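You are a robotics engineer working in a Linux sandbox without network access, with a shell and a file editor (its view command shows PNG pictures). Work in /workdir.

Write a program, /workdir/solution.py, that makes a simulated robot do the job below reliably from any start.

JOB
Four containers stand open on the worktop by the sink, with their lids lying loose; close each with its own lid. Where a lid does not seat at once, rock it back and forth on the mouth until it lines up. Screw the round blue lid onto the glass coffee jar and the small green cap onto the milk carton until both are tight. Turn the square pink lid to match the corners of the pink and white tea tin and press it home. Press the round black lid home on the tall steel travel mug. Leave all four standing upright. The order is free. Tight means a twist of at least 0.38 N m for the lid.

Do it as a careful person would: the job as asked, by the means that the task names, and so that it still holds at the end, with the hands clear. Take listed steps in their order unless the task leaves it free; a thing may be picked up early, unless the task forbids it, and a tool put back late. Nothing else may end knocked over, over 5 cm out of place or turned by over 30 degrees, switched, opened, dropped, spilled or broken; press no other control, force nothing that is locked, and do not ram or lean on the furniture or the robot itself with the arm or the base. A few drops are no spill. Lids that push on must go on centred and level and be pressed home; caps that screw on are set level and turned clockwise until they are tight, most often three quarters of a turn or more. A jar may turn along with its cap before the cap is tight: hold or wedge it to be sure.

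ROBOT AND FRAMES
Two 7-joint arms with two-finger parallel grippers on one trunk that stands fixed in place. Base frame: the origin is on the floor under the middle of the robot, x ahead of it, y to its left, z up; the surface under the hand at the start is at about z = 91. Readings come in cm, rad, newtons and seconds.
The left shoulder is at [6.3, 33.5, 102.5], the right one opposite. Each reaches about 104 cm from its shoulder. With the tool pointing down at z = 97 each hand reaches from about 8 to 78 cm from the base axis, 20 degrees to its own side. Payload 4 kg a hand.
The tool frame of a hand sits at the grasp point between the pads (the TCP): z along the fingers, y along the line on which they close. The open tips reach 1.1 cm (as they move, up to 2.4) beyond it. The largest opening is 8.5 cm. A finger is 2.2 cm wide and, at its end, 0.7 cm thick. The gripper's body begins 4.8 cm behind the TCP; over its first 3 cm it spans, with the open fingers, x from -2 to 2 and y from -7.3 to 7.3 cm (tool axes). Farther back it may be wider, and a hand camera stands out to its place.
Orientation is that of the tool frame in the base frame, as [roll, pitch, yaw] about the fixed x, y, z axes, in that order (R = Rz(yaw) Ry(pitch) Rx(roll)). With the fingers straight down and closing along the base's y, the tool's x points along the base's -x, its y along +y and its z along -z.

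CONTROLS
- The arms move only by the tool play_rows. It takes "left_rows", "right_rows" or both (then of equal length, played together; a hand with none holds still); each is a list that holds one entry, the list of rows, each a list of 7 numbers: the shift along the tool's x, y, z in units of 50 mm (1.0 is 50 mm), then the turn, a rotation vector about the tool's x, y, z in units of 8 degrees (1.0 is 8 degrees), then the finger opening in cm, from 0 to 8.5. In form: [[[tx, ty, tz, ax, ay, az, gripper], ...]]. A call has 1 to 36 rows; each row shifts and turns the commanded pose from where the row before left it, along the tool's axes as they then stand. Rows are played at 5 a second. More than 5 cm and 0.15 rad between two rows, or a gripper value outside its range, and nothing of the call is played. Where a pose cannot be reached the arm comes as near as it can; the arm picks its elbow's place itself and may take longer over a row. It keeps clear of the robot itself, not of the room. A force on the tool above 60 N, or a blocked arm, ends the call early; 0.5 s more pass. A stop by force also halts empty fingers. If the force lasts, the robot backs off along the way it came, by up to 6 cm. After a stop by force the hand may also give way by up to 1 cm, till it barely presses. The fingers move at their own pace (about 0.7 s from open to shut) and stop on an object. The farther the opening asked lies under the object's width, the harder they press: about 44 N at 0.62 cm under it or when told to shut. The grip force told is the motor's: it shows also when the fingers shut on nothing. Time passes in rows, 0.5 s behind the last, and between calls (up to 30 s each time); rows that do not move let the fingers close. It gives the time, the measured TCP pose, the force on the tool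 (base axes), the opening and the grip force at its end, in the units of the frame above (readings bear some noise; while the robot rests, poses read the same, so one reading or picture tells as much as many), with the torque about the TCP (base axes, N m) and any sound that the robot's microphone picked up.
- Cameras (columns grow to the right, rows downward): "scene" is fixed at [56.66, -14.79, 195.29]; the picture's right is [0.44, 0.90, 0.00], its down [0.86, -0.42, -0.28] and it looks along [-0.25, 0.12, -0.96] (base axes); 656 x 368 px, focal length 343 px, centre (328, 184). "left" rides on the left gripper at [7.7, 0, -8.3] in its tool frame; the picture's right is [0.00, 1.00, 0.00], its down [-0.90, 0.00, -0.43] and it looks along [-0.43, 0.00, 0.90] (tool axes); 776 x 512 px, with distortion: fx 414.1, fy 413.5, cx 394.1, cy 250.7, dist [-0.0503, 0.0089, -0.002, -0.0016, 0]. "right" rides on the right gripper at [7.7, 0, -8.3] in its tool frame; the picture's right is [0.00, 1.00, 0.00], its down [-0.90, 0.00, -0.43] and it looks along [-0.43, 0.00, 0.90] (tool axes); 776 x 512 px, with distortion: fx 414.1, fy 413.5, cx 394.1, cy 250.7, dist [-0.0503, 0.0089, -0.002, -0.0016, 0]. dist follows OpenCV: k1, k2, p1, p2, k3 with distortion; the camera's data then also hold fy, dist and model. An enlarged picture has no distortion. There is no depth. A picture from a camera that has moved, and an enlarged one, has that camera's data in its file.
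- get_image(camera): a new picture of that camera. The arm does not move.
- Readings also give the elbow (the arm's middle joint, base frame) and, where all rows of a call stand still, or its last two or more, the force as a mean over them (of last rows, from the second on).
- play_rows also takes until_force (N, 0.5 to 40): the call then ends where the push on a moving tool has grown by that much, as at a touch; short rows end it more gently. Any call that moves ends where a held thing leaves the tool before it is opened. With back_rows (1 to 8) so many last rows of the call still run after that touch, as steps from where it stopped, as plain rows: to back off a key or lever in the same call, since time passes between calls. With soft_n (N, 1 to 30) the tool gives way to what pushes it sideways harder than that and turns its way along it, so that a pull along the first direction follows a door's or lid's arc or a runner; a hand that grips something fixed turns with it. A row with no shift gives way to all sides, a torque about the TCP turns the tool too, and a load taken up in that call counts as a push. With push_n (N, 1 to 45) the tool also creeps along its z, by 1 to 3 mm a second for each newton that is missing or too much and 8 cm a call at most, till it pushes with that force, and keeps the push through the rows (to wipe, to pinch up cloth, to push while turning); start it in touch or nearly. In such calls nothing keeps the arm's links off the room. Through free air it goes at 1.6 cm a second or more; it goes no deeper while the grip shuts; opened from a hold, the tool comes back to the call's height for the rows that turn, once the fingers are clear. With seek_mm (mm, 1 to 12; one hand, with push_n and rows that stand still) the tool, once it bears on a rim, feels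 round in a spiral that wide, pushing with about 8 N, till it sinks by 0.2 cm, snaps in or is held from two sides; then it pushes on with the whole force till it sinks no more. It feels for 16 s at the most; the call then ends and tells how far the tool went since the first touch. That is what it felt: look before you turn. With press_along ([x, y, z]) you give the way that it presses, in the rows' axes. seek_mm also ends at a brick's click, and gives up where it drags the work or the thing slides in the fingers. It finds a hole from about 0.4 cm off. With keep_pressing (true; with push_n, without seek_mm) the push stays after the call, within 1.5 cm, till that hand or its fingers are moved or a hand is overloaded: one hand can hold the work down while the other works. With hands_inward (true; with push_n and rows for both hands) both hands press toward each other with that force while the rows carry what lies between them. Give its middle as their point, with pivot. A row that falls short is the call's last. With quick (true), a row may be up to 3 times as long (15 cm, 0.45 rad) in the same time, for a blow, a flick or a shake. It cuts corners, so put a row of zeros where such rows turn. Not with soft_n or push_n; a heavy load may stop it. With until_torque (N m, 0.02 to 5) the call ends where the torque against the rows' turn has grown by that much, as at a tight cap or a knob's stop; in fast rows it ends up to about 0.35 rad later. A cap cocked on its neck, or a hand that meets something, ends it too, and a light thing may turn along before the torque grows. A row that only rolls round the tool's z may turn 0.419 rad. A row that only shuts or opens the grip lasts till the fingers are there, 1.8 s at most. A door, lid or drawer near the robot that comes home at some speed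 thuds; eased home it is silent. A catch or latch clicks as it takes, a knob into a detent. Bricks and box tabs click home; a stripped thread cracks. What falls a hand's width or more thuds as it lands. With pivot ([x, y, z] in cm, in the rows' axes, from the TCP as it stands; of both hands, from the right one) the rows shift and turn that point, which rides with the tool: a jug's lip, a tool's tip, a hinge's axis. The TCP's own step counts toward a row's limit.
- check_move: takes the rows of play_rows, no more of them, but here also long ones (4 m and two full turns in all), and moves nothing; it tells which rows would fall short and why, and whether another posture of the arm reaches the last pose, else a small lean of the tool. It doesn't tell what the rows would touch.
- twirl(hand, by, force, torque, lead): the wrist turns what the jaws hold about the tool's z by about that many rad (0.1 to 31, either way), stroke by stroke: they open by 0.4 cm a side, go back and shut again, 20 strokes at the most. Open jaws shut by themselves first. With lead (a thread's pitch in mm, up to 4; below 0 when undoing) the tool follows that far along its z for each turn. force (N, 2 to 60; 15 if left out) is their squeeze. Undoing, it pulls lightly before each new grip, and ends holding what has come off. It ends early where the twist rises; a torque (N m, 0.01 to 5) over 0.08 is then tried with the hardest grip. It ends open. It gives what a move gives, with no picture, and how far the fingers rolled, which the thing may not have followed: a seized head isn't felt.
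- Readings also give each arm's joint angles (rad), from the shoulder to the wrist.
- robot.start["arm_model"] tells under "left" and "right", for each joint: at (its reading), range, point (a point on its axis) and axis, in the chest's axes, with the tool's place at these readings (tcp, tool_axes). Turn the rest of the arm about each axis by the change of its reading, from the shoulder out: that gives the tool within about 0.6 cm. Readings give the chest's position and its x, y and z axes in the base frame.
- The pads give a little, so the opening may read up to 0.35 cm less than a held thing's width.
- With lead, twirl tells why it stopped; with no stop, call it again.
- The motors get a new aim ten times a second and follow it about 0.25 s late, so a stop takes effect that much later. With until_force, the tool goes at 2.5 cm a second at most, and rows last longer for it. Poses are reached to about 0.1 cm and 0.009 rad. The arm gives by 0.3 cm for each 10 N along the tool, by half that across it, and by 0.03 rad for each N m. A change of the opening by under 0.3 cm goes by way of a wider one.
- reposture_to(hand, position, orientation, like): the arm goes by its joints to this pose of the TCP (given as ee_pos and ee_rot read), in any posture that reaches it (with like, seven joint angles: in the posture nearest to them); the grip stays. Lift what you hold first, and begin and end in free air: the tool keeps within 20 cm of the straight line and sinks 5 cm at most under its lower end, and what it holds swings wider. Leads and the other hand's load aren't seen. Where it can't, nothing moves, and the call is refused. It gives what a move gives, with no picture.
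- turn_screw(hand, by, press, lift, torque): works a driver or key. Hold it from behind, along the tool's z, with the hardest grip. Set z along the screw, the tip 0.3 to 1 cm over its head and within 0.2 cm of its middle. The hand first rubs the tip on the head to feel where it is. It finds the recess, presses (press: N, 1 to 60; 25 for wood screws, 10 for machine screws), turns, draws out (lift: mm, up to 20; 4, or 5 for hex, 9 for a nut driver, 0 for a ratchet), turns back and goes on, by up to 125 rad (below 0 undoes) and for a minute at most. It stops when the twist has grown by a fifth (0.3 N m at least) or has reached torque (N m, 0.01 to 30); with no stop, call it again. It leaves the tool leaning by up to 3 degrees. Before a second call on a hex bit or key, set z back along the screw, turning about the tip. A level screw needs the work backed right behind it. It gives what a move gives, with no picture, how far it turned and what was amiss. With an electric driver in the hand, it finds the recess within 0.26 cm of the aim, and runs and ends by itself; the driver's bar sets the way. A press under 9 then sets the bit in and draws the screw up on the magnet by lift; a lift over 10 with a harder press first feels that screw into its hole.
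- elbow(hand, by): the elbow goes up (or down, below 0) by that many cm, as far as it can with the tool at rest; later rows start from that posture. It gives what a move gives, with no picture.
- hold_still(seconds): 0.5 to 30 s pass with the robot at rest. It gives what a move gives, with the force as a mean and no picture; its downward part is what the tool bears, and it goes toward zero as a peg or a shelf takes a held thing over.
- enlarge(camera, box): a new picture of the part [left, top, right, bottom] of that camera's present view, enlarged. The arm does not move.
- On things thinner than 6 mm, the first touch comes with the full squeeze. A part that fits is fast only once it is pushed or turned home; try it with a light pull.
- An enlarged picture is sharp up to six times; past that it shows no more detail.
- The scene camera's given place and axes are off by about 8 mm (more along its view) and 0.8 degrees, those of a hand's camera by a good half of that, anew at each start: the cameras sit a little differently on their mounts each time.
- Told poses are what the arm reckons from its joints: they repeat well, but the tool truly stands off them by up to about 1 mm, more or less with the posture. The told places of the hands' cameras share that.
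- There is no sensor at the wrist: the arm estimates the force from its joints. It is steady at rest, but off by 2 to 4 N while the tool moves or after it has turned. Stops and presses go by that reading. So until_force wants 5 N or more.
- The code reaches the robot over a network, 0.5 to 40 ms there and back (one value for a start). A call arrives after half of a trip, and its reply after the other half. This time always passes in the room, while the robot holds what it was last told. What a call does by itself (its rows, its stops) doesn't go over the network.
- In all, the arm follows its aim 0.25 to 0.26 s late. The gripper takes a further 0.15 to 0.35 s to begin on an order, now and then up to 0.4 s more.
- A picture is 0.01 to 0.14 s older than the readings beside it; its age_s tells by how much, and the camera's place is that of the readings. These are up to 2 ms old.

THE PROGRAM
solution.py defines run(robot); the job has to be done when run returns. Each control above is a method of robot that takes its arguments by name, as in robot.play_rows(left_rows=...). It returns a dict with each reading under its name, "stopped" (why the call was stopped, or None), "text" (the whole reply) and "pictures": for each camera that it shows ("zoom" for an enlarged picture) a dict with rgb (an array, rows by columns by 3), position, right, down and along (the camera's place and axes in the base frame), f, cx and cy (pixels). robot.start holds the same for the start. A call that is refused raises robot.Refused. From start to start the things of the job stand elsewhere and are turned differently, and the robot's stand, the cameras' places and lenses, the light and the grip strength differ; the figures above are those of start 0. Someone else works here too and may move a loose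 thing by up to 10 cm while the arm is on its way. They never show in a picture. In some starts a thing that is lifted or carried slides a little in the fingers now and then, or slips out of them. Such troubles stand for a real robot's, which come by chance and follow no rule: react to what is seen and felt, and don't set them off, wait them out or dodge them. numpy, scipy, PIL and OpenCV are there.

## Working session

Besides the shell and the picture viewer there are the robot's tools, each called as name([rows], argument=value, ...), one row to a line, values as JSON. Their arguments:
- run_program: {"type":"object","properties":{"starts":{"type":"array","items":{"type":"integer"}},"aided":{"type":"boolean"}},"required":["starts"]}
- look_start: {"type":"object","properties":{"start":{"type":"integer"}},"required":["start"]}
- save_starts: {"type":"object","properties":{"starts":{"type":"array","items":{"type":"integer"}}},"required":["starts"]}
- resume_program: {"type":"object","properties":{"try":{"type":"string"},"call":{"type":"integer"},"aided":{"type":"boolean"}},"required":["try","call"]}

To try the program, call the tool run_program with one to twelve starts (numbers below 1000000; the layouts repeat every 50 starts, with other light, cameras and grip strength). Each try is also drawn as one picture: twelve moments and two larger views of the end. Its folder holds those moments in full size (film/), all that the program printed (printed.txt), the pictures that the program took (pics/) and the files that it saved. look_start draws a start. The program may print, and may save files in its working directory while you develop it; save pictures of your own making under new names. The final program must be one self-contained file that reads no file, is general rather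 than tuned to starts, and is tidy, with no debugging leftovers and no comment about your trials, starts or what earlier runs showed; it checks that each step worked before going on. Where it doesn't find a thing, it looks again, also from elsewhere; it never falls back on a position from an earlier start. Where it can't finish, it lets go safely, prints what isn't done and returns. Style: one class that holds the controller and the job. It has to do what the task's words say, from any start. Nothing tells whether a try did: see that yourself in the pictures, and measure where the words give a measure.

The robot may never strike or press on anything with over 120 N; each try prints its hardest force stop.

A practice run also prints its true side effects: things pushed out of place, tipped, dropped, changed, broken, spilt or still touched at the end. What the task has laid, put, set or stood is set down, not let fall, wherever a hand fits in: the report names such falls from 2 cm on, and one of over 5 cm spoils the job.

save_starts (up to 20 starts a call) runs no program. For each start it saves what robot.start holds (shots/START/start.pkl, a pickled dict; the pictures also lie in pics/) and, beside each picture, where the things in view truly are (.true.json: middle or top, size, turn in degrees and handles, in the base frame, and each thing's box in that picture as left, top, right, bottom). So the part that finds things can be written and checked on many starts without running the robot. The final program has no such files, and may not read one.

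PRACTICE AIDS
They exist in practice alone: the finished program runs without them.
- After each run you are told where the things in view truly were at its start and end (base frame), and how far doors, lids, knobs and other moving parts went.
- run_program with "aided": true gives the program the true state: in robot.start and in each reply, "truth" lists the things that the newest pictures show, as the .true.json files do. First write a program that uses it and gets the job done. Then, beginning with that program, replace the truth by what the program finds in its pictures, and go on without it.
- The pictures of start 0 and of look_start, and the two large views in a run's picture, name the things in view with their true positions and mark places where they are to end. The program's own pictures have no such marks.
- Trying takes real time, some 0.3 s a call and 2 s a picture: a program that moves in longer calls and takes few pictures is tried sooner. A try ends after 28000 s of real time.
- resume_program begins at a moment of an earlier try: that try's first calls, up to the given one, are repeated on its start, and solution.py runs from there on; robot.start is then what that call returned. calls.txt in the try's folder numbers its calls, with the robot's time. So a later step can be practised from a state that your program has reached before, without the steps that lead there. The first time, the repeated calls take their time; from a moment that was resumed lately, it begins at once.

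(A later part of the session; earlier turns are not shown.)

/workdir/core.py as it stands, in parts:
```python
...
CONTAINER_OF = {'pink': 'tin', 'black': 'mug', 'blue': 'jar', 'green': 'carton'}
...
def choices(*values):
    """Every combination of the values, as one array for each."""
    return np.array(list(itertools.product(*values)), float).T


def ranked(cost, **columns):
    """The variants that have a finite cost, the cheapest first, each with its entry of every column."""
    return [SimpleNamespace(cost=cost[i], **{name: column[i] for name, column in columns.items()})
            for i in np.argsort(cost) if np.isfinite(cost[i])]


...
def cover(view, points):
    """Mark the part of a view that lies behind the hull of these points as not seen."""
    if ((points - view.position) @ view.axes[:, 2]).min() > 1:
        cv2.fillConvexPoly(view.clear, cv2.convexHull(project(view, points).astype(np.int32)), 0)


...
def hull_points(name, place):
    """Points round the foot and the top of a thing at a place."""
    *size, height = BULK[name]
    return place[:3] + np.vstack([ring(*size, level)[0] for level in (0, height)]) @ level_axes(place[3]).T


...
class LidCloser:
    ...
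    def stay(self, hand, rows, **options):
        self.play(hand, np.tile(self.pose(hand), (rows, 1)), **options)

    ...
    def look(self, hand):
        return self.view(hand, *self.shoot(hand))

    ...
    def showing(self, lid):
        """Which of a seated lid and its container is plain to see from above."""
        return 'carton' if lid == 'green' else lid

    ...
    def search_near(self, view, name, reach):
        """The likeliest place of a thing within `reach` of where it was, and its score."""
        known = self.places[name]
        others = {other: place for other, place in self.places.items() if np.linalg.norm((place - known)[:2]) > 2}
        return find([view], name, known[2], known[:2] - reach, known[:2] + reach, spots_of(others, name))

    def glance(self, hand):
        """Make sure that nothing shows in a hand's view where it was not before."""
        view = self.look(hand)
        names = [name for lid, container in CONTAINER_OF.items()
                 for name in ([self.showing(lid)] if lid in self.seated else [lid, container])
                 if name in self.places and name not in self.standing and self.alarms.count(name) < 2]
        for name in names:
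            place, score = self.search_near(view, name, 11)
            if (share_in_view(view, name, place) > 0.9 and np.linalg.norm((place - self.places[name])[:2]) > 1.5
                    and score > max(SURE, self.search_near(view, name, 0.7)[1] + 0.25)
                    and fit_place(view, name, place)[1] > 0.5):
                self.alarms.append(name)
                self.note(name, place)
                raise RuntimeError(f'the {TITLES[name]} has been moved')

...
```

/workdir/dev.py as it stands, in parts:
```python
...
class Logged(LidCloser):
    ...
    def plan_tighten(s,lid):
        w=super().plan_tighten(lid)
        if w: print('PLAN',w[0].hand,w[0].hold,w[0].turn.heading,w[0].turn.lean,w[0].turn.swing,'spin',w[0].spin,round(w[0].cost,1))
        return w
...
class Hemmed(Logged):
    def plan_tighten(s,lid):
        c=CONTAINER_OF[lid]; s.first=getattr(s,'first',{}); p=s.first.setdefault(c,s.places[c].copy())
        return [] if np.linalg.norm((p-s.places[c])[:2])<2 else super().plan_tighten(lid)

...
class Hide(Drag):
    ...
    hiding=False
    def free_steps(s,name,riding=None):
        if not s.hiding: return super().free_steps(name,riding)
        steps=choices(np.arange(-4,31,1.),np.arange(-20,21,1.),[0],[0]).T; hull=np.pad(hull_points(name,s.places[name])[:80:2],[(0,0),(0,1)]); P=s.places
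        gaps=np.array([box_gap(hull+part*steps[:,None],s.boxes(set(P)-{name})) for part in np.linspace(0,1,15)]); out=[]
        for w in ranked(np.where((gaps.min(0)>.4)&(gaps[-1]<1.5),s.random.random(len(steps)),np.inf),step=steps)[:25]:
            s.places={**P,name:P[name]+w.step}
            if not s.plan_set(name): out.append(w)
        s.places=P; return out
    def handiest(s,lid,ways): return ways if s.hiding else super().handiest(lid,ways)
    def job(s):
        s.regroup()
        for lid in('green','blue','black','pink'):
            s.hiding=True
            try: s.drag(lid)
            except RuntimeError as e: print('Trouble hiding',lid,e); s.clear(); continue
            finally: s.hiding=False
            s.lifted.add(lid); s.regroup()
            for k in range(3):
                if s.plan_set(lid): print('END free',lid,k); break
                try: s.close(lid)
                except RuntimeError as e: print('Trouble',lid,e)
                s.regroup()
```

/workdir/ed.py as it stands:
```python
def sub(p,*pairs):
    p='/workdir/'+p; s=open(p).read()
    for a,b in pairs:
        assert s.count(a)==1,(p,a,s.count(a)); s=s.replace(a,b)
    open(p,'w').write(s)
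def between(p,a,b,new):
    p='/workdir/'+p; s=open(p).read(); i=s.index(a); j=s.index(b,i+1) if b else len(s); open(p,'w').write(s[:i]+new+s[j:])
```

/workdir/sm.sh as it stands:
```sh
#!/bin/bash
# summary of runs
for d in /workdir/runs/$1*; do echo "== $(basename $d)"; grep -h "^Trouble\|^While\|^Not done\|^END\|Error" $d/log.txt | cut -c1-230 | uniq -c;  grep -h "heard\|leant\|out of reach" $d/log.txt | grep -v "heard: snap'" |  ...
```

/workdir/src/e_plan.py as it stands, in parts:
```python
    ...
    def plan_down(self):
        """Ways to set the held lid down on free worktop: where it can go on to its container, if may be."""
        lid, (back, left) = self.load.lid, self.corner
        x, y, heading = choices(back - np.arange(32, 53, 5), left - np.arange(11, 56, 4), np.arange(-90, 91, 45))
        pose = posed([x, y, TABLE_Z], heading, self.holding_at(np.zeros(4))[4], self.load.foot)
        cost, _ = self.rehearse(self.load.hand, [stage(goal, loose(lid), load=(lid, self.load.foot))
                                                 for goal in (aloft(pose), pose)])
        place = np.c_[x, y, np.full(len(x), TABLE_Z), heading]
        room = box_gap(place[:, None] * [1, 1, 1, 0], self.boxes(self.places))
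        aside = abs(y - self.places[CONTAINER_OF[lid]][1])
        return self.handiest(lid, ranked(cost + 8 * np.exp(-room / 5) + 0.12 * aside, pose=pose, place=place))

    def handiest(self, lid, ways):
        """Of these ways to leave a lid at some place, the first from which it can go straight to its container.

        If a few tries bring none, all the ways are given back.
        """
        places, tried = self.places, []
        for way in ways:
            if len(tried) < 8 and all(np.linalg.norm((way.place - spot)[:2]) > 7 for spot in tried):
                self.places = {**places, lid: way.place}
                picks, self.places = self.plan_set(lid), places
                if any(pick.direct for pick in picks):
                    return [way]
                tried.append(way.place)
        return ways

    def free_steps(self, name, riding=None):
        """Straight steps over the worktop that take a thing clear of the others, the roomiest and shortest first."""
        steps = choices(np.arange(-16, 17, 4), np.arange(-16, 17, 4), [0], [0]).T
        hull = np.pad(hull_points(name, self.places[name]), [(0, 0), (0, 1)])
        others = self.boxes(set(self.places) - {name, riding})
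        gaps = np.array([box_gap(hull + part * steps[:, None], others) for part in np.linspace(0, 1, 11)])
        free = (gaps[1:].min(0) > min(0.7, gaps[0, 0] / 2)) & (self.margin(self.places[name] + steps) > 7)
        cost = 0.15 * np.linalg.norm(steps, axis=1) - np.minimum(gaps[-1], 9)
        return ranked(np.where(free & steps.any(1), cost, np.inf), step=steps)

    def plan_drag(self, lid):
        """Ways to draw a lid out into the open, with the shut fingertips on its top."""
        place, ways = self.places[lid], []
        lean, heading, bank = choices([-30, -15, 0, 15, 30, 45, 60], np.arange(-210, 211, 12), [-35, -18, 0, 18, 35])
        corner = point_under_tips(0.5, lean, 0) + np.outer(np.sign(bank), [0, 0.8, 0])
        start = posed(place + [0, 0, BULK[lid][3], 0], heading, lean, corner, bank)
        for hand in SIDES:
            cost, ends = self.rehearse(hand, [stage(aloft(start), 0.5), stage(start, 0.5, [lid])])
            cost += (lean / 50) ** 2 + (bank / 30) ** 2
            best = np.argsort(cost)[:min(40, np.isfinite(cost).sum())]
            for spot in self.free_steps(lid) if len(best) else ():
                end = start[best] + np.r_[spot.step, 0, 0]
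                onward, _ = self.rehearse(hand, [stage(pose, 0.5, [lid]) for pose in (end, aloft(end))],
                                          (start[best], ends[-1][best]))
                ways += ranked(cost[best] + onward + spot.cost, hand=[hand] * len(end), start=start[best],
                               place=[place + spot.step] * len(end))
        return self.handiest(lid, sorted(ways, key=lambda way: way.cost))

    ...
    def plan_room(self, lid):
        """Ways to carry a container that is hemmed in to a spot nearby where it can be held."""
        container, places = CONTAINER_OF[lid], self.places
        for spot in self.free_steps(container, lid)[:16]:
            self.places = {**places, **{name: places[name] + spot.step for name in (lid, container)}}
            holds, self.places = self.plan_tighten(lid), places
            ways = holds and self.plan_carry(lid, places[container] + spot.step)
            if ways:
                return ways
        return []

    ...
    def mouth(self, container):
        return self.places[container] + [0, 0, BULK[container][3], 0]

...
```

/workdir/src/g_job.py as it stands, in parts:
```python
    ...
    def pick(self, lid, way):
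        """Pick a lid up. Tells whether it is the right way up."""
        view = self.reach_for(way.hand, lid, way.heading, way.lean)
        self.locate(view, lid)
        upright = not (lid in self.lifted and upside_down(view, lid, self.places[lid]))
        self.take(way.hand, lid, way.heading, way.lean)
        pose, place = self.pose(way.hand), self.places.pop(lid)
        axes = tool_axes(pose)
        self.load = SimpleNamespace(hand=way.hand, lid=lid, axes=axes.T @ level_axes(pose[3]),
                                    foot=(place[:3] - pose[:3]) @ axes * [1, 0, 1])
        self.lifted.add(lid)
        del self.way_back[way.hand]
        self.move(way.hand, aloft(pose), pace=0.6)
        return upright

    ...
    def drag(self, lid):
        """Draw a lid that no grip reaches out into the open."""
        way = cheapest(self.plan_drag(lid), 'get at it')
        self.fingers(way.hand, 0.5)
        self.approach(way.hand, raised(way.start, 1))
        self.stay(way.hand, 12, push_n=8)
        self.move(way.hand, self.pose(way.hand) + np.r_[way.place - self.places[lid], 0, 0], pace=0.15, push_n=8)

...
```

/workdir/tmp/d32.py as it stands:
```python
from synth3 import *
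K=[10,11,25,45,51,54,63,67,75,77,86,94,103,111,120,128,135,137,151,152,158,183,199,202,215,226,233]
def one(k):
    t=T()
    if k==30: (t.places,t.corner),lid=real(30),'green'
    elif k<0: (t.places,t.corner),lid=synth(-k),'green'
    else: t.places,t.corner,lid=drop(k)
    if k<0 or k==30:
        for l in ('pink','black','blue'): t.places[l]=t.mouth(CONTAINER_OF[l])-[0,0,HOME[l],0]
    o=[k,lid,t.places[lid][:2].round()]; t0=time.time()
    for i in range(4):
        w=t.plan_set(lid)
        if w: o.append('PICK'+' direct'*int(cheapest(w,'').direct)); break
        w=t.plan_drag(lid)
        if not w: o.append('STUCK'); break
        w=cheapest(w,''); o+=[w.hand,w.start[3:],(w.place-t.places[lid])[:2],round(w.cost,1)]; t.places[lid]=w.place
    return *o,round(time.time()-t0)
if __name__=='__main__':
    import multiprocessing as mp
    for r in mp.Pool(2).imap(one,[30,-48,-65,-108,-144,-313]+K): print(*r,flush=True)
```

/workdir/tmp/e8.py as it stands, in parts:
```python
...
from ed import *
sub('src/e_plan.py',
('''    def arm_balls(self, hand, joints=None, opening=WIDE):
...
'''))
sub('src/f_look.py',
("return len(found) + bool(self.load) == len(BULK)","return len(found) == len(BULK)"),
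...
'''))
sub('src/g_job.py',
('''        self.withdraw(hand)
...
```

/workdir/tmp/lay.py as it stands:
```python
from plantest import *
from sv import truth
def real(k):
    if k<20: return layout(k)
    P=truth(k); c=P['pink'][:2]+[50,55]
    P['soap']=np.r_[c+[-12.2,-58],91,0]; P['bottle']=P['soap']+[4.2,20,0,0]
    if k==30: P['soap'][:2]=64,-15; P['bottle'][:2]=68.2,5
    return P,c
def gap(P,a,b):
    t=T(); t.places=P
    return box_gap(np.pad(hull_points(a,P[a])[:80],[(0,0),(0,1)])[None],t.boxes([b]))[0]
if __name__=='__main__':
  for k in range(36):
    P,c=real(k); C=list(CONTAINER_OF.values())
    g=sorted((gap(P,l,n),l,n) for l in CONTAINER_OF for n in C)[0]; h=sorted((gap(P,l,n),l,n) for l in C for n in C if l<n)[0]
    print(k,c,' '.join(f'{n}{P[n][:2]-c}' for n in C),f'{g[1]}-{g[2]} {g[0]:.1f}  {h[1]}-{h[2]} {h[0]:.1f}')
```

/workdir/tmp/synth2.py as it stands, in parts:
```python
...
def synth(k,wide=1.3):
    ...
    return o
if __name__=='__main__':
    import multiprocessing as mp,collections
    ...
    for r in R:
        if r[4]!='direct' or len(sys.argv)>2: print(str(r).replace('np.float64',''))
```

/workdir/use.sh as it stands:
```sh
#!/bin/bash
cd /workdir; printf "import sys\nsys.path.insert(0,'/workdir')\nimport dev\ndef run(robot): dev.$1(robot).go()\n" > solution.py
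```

```bash
cd /workdir; ./sm.sh 037 4; for d in runs/037*; do echo $d; grep -h "^DRAG\|drag/move\|NOTE search\|drag [lr]" $d/log.txt | grep -v "NOTE search soap" | sed 's/  */ /g; s/T \[[^]]*\]//; s/job\///; s/\[ /[/g' | cut -c1-200; done
```

```text
== 037_start127
      1 END free green 0
      1 END free blue 0
      1 END free black 0
      1 END free pink 0
      1 END closed set() real 836 robot 435.5 {'pink': 91.0, 'black': 91.0, 'blue': 91.0, 'green': 91.0}
== 037_start151
      1 END closed set() real 527 robot 315.9 {'pink': 91.0, 'black': 91.0, 'blue': 91.0, 'green': 91.0}
== 037_start30
      1 END closed {'black', 'green', 'pink', 'blue'} real 1454 robot 789.0 {'pink': 100.8, 'black': 105.5, 'blue': 105.0, 'green': 110.5}
== 037_start50
      1 END free green 1
      1 Trouble hiding blue there is no way to get at it
      1 Trouble hiding black there is no way to get at it
      1 END free pink 0
      1 END closed set() real 693 robot 356.9 {'pink': 91.0, 'black': 91.0, 'blue': 91.0, 'green': 91.0}
== 037_start61
      1 END free green 0
      1 Trouble hiding blue there is no way to get at it
      1 Trouble hiding black there is no way to get at it
      1 Trouble hiding pink there is no way to get at it
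      1 END closed set() real 384 robot 148.9 {'pink': 91.0, 'black': 91.0, 'blue': 91.0, 'green': 91.0}
== 037_start62
      1 Trouble hiding green there is no way to get at it
      1 Trouble hiding blue there is no way to get at it
      1 Trouble hiding black there is no way to get at it
      1 END free pink 0
      1 END closed set() real 331 robot 143.6 {'pink': 91.0, 'black': 91.0, 'blue': 91.0, 'green': 91.0}
== 037_start63
      1 END free green 0
      1 END free blue 1
      1 Trouble hiding black there is no way to get at it
      1 END free pink 0
      1 END closed set() real 799 robot 415.8 {'pink': 91.0, 'black': 91.0, 'blue': 91.0, 'green': 91.0}
== 037_start66
      1 END closed set() real 509 robot 320.1 {'pink': 91.0, 'black': 91.0, 'blue': 91.0, 'green': 91.0}
runs/037_start127
DRAG green right [27.73 -0.03 94.88 174. -15. -18. ] [28. 0. 91. 0.] -> [35. -8. 91. 0.]
34 102.1 drag r [27.77 0.01 94.72 173.87 -15. -17.78] F [-0.7, -1.1, 8.4]  w 0.41 
35 106.4 drag/move r [34.73 -7.9 94.46 174.06 -14.97 -18.12] F [-2.0, 1.7, 9.0]  w 0.31 green[34.9, -5.9, 91.6]y100t4z91.0 
DRAG blue left [27.45 -14.12 96.39 -186. -30. 18. ] [28. -14.25 91. 0. ] -> [37. -12.25 91. 0. ]
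66 202.3 drag l [27.58 -14.22 96.24 173.75 -30.72 18.42] F [1.1, 0.3, 7.9]  w 0.43 
67 206.1 drag/move l [36.32 -12.38 96.01 173.52 -30.58 18.65] F [-4.6, -1.9, 7.3]  w 0.43 blue[36.5, -13.5, 92.3]y80t0z91.0 
DRAG black right [27.55 15.66 96.79 210. -30. -18. ] [28. 16. 91. 0.] -> [29. 16. 91. 0.]
97 300.5 drag r [27.65 15.77 96.72 -149.63 -30.48 -18.15] F [0.6, 0.1, 7.4]  w 0.43 black[28.0, 16.1, 92.5]y90t0z91.0 
98 301.9 drag/move r [28.54 15.81 96.53 -149.56 -30.26 -18.25] F [-3.2, -0.1, 4.4]  w 0.48 black[28.6, 16.4, 92.5]y93t0z91.0 
DRAG pink right [30. -28. 95.38 -18. 0. 18. ] [30. -28. 91. 0.] -> [60. -41. 91. 0.]
128 386.7 drag r [30.06 -27.95 95.29 -17.97 -0.12 18.08] F [-0.8, -0.1, 8.2]  w 0.55 
129 392.9 drag/move r [45.16 -34.24 95.09 -18.09 0.24 18.6 ] F [-1.8, 3.4, 9.9]  w 0.0 pink[44.9, -30.6, 91.9]y87t0z91.0 
130 398.5 drag/move r [60.07 -40.95 93.85 -18.26 -0.12 18.08] F [-1.8, 2.1, 4.8]  w 0.53 pink[56.6, -34.1, 91.9]y84t0z91.0 
runs/037_start151
DRAG pink right [40. -22.75 95.38 -114. 0. 18. ] [40. -22.75 91. 0. ] -> [36. -22.75 91. 0. ]
34 77.0 drag r [40.06 -22.75 95.26 -114.46 -0.12 17.85] F [1.0, 0.7, 6.8]  w 0.39 
35 79.3 drag/move r [36.16 -22.73 95.01 -114.4 -0.3 18.43] F [3.4, 3.2, 6.8]  w 0.45 pink[37.3, -23.3, 91.9]y89t0z91.0 
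DRAG black left [37.75 21. 96.58 -114. 0. 18. ] [37.75 21. 91. 0. ] -> [45.75 25. 91. 0. ]
65 143.2 drag l [37.74 20.93 96.46 -113.94 -0.12 17.97] F [-2.5, 0.5, 8.5]  w 0.39 black[38.1, 21.0, 92.5]y90t0z91.0 
66 146.7 drag/move l [45.77 24.71 96.25 -114.08 -0. 18.2 ] F [-1.5, -2.3, 8.2]  w 0.48 black[46.5, 24.6, 92.5]y90t0z91.0 
DRAG blue right [38. -9. 96.18 -6. 0. 18. ] [38. -9. 91. 0.] -> [42. -5. 91. 0.]
96 209.8 drag r [38.02 -9.06 96. -5.96 0.18 18.08] F [-0.8, 0.4, 8.5]  w 0.48 
97 212.5 drag/move r [41.96 -5.1 96.03 -5.81 0.3 18.08] F [-2.5, -1.2, 7.8]  w 0.48 blue[42.0, -4.2, 92.3]y90t0z91.0 
DRAG green right [38.17 4.46 94.89 114. 30. -18. ] [38. 5. 91. 0.] -> [38. 9. 91. 0.]
127 275.3 drag r [38.28 4.39 94.73 114.24 29.71 -18.29] F [0.1, 1.6, 8.1]  w 0.45 green[38.0, 5.1, 91.5]y90t0z91.0 
128 277.4 drag/move r [38.32 8.37 94.73 114.24 29.71 -18.29] F [-0.5, -2.6, 6.6]  w 0.45 green[38.4, 9.1, 91.5]y87t0z91.0 
runs/037_start30
264 488.2 close/drag r [27.48 9.56 94.66 -173.99 -30.4 -18.02] F [1.4, -1.6, 7.8]  w 0.59 green[28.0, 10.1, 91.5]y90t0z91.0 
265 493.9 close/drag/move r [27.51 25.49 94.48 -174.12 -30.38 -18.22] F [1.3, -0.3, 7.4]  w 0.33 green[27.8, 27.2, 91.5]y101t0z91.0 
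runs/037_start50
DRAG green right [27.44 0.11 94.89 162. -30. -18. ] [28. 0. 91. 0.] -> [32. 7. 91. 0.]
34 105.1 drag r [27.45 0.19 94.74 161.94 -29.91 -18.05] F [0.0, -1.1, 8.5]  w 0.57 
35 108.5 drag/move r [31.36 7.22 94.76 162. -29.91 -18.05] F [-1.9, -2.4, 7.6]  w 0.57 green[32.1, 7.3, 91.5]y91t0z91.0 
DRAG green right [31.76 7.38 94.88 138. -15. -18. ] [32. 7.25 91. 0. ] -> [24. -0.75 91. 0. ]
65 178.7 close/drag r [31.76 7.37 94.68 137.83 -14.85 -18.18] F [-0.2, -2.1, 8.4]  w 0.39 green[32.1, 7.3, 91.5]y91t0z91.0 
66 183.1 close/drag/move r [23.82 -0.66 93.62 137.97 -14.97 -18.12] F [0.5, -1.1, 3.8]  w 0.44 green[27.6, 2.9, 91.5]y91t0z91.0 
DRAG pink right [29.84 -28.21 95.46 54. 15. 0. ] [30. -28. 91. 0.] -> [49. -26. 91. 0.]
97 278.0 drag r [29.87 -28.17 95.43 53.92 14.9 -0.2 ] F [-1.5, 0.6, 8.8]  w 0.29 
98 284.5 drag/move r [49.02 -26.36 95.48 53.89 14.9 -0.31] F [-1.2, -1.9, 7.4]  w 0.44 pink[44.9, -25.3, 93.9]y86t32z91.0 
runs/037_start61
DRAG green right [32.43 4.99 94.89 174. -30. -18. ] [33. 5. 91. 0.] -> [39. 12. 91. 0.]
34 104.5 drag r [32.39 4.93 94.7 173.8 -29.93 -18.15] F [0.2, -0.5, 8.0]  w 0.45 
35 108.2 drag/move r [38.3 12.08 94.73 173.78 -29.94 -18.2 ] F [-0.2, -1.8, 7.6]  w 0.45 green[39.0, 12.4, 91.5]y90t0z91.0 
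runs/037_start62
DRAG pink right [30.02 -22.87 95.46 150. -15. 0. ] [30.25 -23. 91. 0. ] -> [32.25 -17. 91. 0. ]
34 101.7 drag r [30.07 -22.85 95.38 150.06 -15.3 0.2 ] F [-0.8, -1.8, 7.5]  w 0.28 
35 104.6 drag/move r [32.04 -16.93 95.38 150.03 -15.3 0.31] F [-0.3, -3.3, 8.0]  w 0.2 pink[31.3, -18.6, 91.9]y89t0z91.0 
runs/037_start63
DRAG green left [37.74 5.09 94.88 -186. -15. 18. ] [38. 5. 91. 0.] -> [39. 3. 91. 0.]
34 103.2 drag l [37.7 5.11 94.73 174.14 -14.73 18.14] F [-0.2, -0.3, 7.9]  w 0.51 
35 104.9 drag/move l [38.69 3.17 94.73 174.17 -14.72 18.03] F [-1.0, 0.2, 8.4]  w 0.51 green[39.0, 2.9, 91.5]y90t0z91.0 bottle[82.0, -6.2, 101.6]y90t0z91.0 
DRAG blue left [37.13 -8.74 96.24 -90. 15. 35. ] [38. -9. 91. 0.] -> [61. -19. 91. 0.]
65 196.5 drag l [37.12 -8.76 95.64 -90.13 15.19 35.11] F [-0.7, 0.7, 7.3]  w 0.68 blue[38.7, -9.0, 92.3]y93t0z91.0 
66 201.0 drag/move l [48.94 -13.97 95.65 -90.27 14.97 35.08] F [-0.8, 0.2, 4.5]  w 0.73 blue[50.6, -14.3, 92.3]y93t0z91.0 
67 205.3 drag/move l [60.22 -18.87 95.66 -90.1 15.16 35.34] F [-2.1, 1.7, 9.7]  w 0.73 blue[61.9, -19.2, 92.3]y94t0z91.0 
DRAG blue right [61.46 -18.51 96.39 -66. 30. 18. ] [61.75 -19. 91. 0. ] -> [61.75 -15. 91. 0. ]
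98 279.4 close/drag r [61.46 -18.59 96.18 -65.81 30.11 18.12] F [-1.6, 1.3, 7.6]  w 0.51 blue[61.8, -19.2, 92.3]y94t0z91.0 
99 282.4 close/drag/move r [61.47 -14.59 96.02 -66.07 30.12 18.17] F [-0.6, -0.1, 8.9]  w 0.43 blue[62.4, -15.0, 92.3]y98t0z91.0 
DRAG pink right [39.77 -23.51 95.48 66. 30. 0. ] [40. -23. 91. 0.] -> [55. -5. 91. 0.]
129 368.3 drag r [39.78 -23.53 95.41 65.94 29.97 0.08] F [-3.1, -0.8, 8.0]  w 0.41 
130 376.1 drag/move r [54.68 -5.75 95.41 65.99 29.97 -0.03] F [-4.2, -3.6, 8.3]  w 0.32 pink[53.2, -6.4, 91.9]y90t0z91.0 
runs/037_start66
DRAG pink right [35. -23.27 95.58 102. 15. -18. ] [35. -23. 91. 0.] -> [47. -19. 91. 0.]
34 78.8 drag r [34.97 -23.23 95.4 102.24 14.94 -17.84] F [-0.6, 1.8, 8.4]  w 0.44 
35 83.6 drag/move r [46.91 -19.2 95.42 102.12 14.94 -17.84] F [-1.3, 0.8, 5.8]  w 0.44 pink[46.4, -19.0, 91.9]y91t0z91.0 
DRAG black left [33.14 21.24 96.66 -66. 15. 0. ] [33.25 21. 91. 0. ] -> [29.25 21. 91. 0. ]
65 146.9 drag l [33.18 21.26 96.61 -65.91 14.9 -0.09] F [-1.2, 0.9, 7.9]  w 0.44 
66 149.0 drag/move l [29.39 21.28 96.57 -65.95 15.07 0.2 ] F [3.2, 0.1, 8.5]  w 0.44 black[29.2, 21.1, 92.5]y90t0z91.0 
DRAG blue right [32.75 -9.33 96.26 18. 15. 0. ] [33. -9.25 91. 0. ] -> [33. -17.25 91. 0. ]
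96 210.7 drag r [32.88 -9.27 96.19 17.9 14.9 0.09] F [-1.9, -0.9, 9.1]  w 0.48 blue[33.1, -9.0, 92.3]y90t0z91.0 
97 214.0 drag/move r [32.96 -17.13 96.17 18.36 15.18 0.31] F [1.5, 3.0, 7.7]  w 0.39 blue[33.0, -15.6, 92.3]y92t0z91.0 
DRAG green right [33.18 4.46 94.89 102. 30. 18. ] [33. 5. 91. 0.] -> [37. 5. 91. 0.]
127 278.8 drag r [33.27 4.53 94.72 101.8 29.97 18.04] F [1.1, 0.8, 7.6]  w 0.55 
128 281.4 drag/move r [37.25 4.61 94.49 102.36 30.38 17.61] F [-0.9, 2.7, 8.6]  w 0.53 green[36.2, 4.9, 91.5]y96t0z91.0 
```

```bash
cd /workdir && python - <<'E'
from ed import *
sub('src/e_plan.py',('''    def free_steps(self, name, riding=None):''','''    def free_steps(self, name, reach, riding=None):'''),
('''        steps = choices(np.arange(-16, 17, 4), np.arange(-16, 17, 4), [0], [0]).T
''','''        steps = choices(*[np.linspace(-reach, reach, 9)] * 2, [0], [0]).T
'''),
('self.free_steps(lid) if','self.free_steps(lid, 6) if'),
('self.free_steps(container, lid)','self.free_steps(container, 16, lid)'),
('''"""Ways to draw a lid out into the open, with the shut fingertips on its top."""''','''"""Ways to draw a lid toward the open, with the shut fingertips on its top; not far, lest they slide off."""'''),
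('''ranked(cost[best] + onward + spot.cost, hand''','''ranked(cost[best] + onward + 2 * spot.cost, hand'''),
('''    def handiest(self, lid, ways):''','''    def handiest(self, lid, ways, apart):'''),
('''If a few tries bring none, all''','''If a few tries, at places that far apart, bring none, all'''),
('''spot)[:2]) > 7 for''','''spot)[:2]) > apart for'''),
('''pose=pose, place=place))''','''pose=pose, place=place), 7)'''),
('''self.handiest(lid, sorted(ways, key=lambda way: way.cost))''','''self.handiest(lid, sorted(ways, key=lambda way: way.cost), 2.5)'''))
between('src/f_look.py','        view = self.look(hand)\n        names','            place, score = self.search_near(view, name, 11)','''        view = self.look(hand)
        low_view = copy.deepcopy(view)
        for name in set(self.places) - set(CONTAINER_OF):
            cover(low_view, hull_points(name, self.places[name]))
        sights = [(self.showing(lid) if lid in self.seated else container, view)
                  for lid, container in CONTAINER_OF.items()]
        sights += [(lid, low_view) for lid in CONTAINER_OF if lid not in self.seated | self.standing]
        for name, view in sights:
            if name not in self.places or self.alarms.count(name) > 1:
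                continue
''')
E
./build.sh; sed -n '/def glance/,/has been moved/p' core.py; cd tmp; time python d32.py | cut -c1-200
```

```text
1678 core.py
    def glance(self, hand):
        """Make sure that nothing shows in a hand's view where it was not before."""
        view = self.look(hand)
        low_view = copy.deepcopy(view)
        for name in set(self.places) - set(CONTAINER_OF):
            cover(low_view, hull_points(name, self.places[name]))
        sights = [(self.showing(lid) if lid in self.seated else container, view)
                  for lid, container in CONTAINER_OF.items()]
        sights += [(lid, low_view) for lid in CONTAINER_OF if lid not in self.seated | self.standing]
        for name, view in sights:
            if name not in self.places or self.alarms.count(name) > 1:
                continue
            place, score = self.search_near(view, name, 11)
            if (share_in_view(view, name, place) > 0.9 and np.linalg.norm((place - self.places[name])[:2]) > 1.5
                    and score > max(SURE, self.search_near(view, name, 0.7)[1] + 0.25)
                    and fit_place(view, name, place)[1] > 0.5):
                self.alarms.append(name)
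                self.note(name, place)
                raise RuntimeError(f'the {TITLES[name]} has been moved')
30 green [28. 10.] right [186. -30. -18.] [-3.  6.] -7.7 PICK direct 6
-48 green [28.  5.] right [174. -30. -18.] [-3.  6.] -9.5 PICK direct 6
-65 green [28.  0.] PICK direct 0
-108 green [28. 10.] right [186. -30. -18.] [-3.  6.] -5.8 PICK direct 5
-144 green [28. 10.] right [186. -30. -18.] [-3.  6.] -8.5 PICK direct 7
-313 green [28.  5.] right [102.  15. -35.] [-3.  -4.5] -2.4 PICK direct 4
10 blue [74. 11.] left [-66.  60. -18.] [1.5 6. ] -8.8 PICK direct 3
11 green [45.  9.] left [ 78.   0. -35.] [-6.   1.5] -2.7 PICK direct 5
25 black [52. -6.] right [138. -30. -35.] [-6.  0.] 2.9 PICK direct 4
45 black [84.  6.] left [-66.  60.  18.] [-1.5  6. ] -3.2 PICK direct 2
51 green [52. 15.] right [126. -15. -35.] [-6.  0.] -2.8 PICK direct 6
54 blue [ 51. -22.] right [66. 60.  0.] [-3. -6.] -3.5 PICK direct 4
63 green [47.  1.] right [114.  15. -35.] [-6.  -4.5] -5.0 PICK direct 6
67 green [61. 10.] left [-102.   60.   18.] [3. 6.] -5.2 PICK direct 4
75 green [65. 14.] right [150. -15. -35.] [-3.  -4.5] -0.8 PICK direct 4
77 black [53. 12.] left [-78.  15.  18.] [ 6. -3.] -2.4 PICK direct 4
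86 blue [ 59. -17.] right [-54.  15.  18.] [-6.  0.] -4.3 PICK direct 5
94 blue [48.  0.] left [-126.    0.   35.] [-6.   4.5] -1.3 PICK direct 4
103 green [63. -7.] STUCK 1
111 green [60.  1.] STUCK 1
120 pink [ 59. -26.] right [30. 60. 35.] [0.  4.5] 10.4 left [-42.  30. -35.] [0.  4.5] 8.9 right [ 66.   0. -18.] [1.5 6. ] -2.2 PICK direct 7
128 pink [ 52. -19.] right [-90.   0.  18.] [-6.  -1.5] -4.5 PICK direct 4
135 green [50.  7.] STUCK 1
137 black [62. 15.] left [ 54. -15. -18.] [0. 3.] -1.8 PICK direct 3
151 green [66. 20.] left [-90.  60.  18.] [6.  4.5] -1.3 PICK direct 3
152 pink [ 56. -23.] right [-30.  30.   0.] [-6.  3.] -3.3 PICK direct 3
158 blue [56. 17.] STUCK 1
183 green [73. 11.] left [-78.  60.   0.] [1.5 6. ] -8.1 PICK direct 3
199 green [78. 21.] left [-66.  60.   0.] [0. 3.] -5.9 PICK direct 3
202 blue [46. -8.] right [114.   0. -35.] [-6.  -4.5] 3.3 PICK direct 3
215 green [74.  9.] right [66. 60.  0.] [ 0. -6.] -4.4 PICK direct 4
226 blue [55. 11.] left [-90.  60.   0.] [4.5 6. ] -8.8 PICK direct 5
233 black [57. 10.] left [-42.  15.   0.] [ 1.5 -4.5] -1.4 PICK direct 4
real	1m4.489s
user	2m3.857s
sys	0m2.419s
```

```bash
cd /workdir/tmp; cat > synth4.py <<'E'
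from synth2 import *
def holds(k):
    t=T(); t.places,t.corner=synth(k); o=[]
    for lid,c in CONTAINER_OF.items():
        t.places[lid]=t.mouth(c)-[0,0,HOME[lid],0]
        if lid in TIGHT:
            t0=time.time(); w=t.plan_tighten(lid); how='plain' if w and not w[0].spin else 'spin' if w else 'NONE'
            if not w:
                r=t.plan_room(lid)
                if r: how='room'
            o.append((k,lid,how,t.places[c].round(),t.corner,w and round(w[0].cost,1),round(time.time()-t0)))
    return o
if __name__=='__main__':
    import multiprocessing as mp,collections
    R=sum(mp.Pool(2).map(holds,eval(sys.argv[1]),1),[])
    print(collections.Counter(r[1:3] for r in R))
    for r in R:
        if r[2] in('NONE','room'): print(str(r).replace('np.float64','').replace('array',''))
E
time python synth4.py "range(160)"
```

```text
Counter({('blue', 'plain'): 155, ('green', 'plain'): 83, ('green', 'spin'): 77, ('blue', 'room'): 5})
(13, 'blue', 'room', ([ 68., -18.,  91.,  37.]), ([90., 37.]), [], 3)
(92, 'blue', 'room', ([ 67., -11.,  91.,  46.]), ([85., 32.]), [], 9)
(109, 'blue', 'room', ([ 55., -28.,  91., 128.]), ([85., 32.]), [], 4)
(132, 'blue', 'room', ([71., -6., 91., 25.]), ([90., 27.]), [], 12)
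(158, 'blue', 'room', ([ 65.,  27.,  91., 153.]), ([85., 37.]), [], 3)
real	5m43.772s
user	11m3.592s
sys	0m8.566s
```

```bash
cd /workdir && sed -i 's/self\.lifted/self.handled/g' src/*.py && sed -i 's/s\.lifted/s.handled/g; s/def free_steps(s,name,riding=None)/def free_steps(s,name,reach,riding=None)/; s/super().free_steps(name,riding)/super().free_steps(name,reach,riding)/; s/def handiest(s,lid,ways): return ways if s.hiding else super().handiest(lid,ways)/def handiest(s,lid,ways,a): return ways if s.hiding else super().handiest(lid,ways,a)/' dev.py && python - <<'E'
from ed import *
sub('src/g_job.py',('''        self.stay(way.hand, 12, push_n=8)
''','''        self.handled.add(lid)
        self.stay(way.hand, 12, push_n=8)
'''))
E
./build.sh; awk 'length>120' core.py; python -m pyflakes core.py 2>/dev/null; ./use.sh Logged
```

```text
1679 core.py
```

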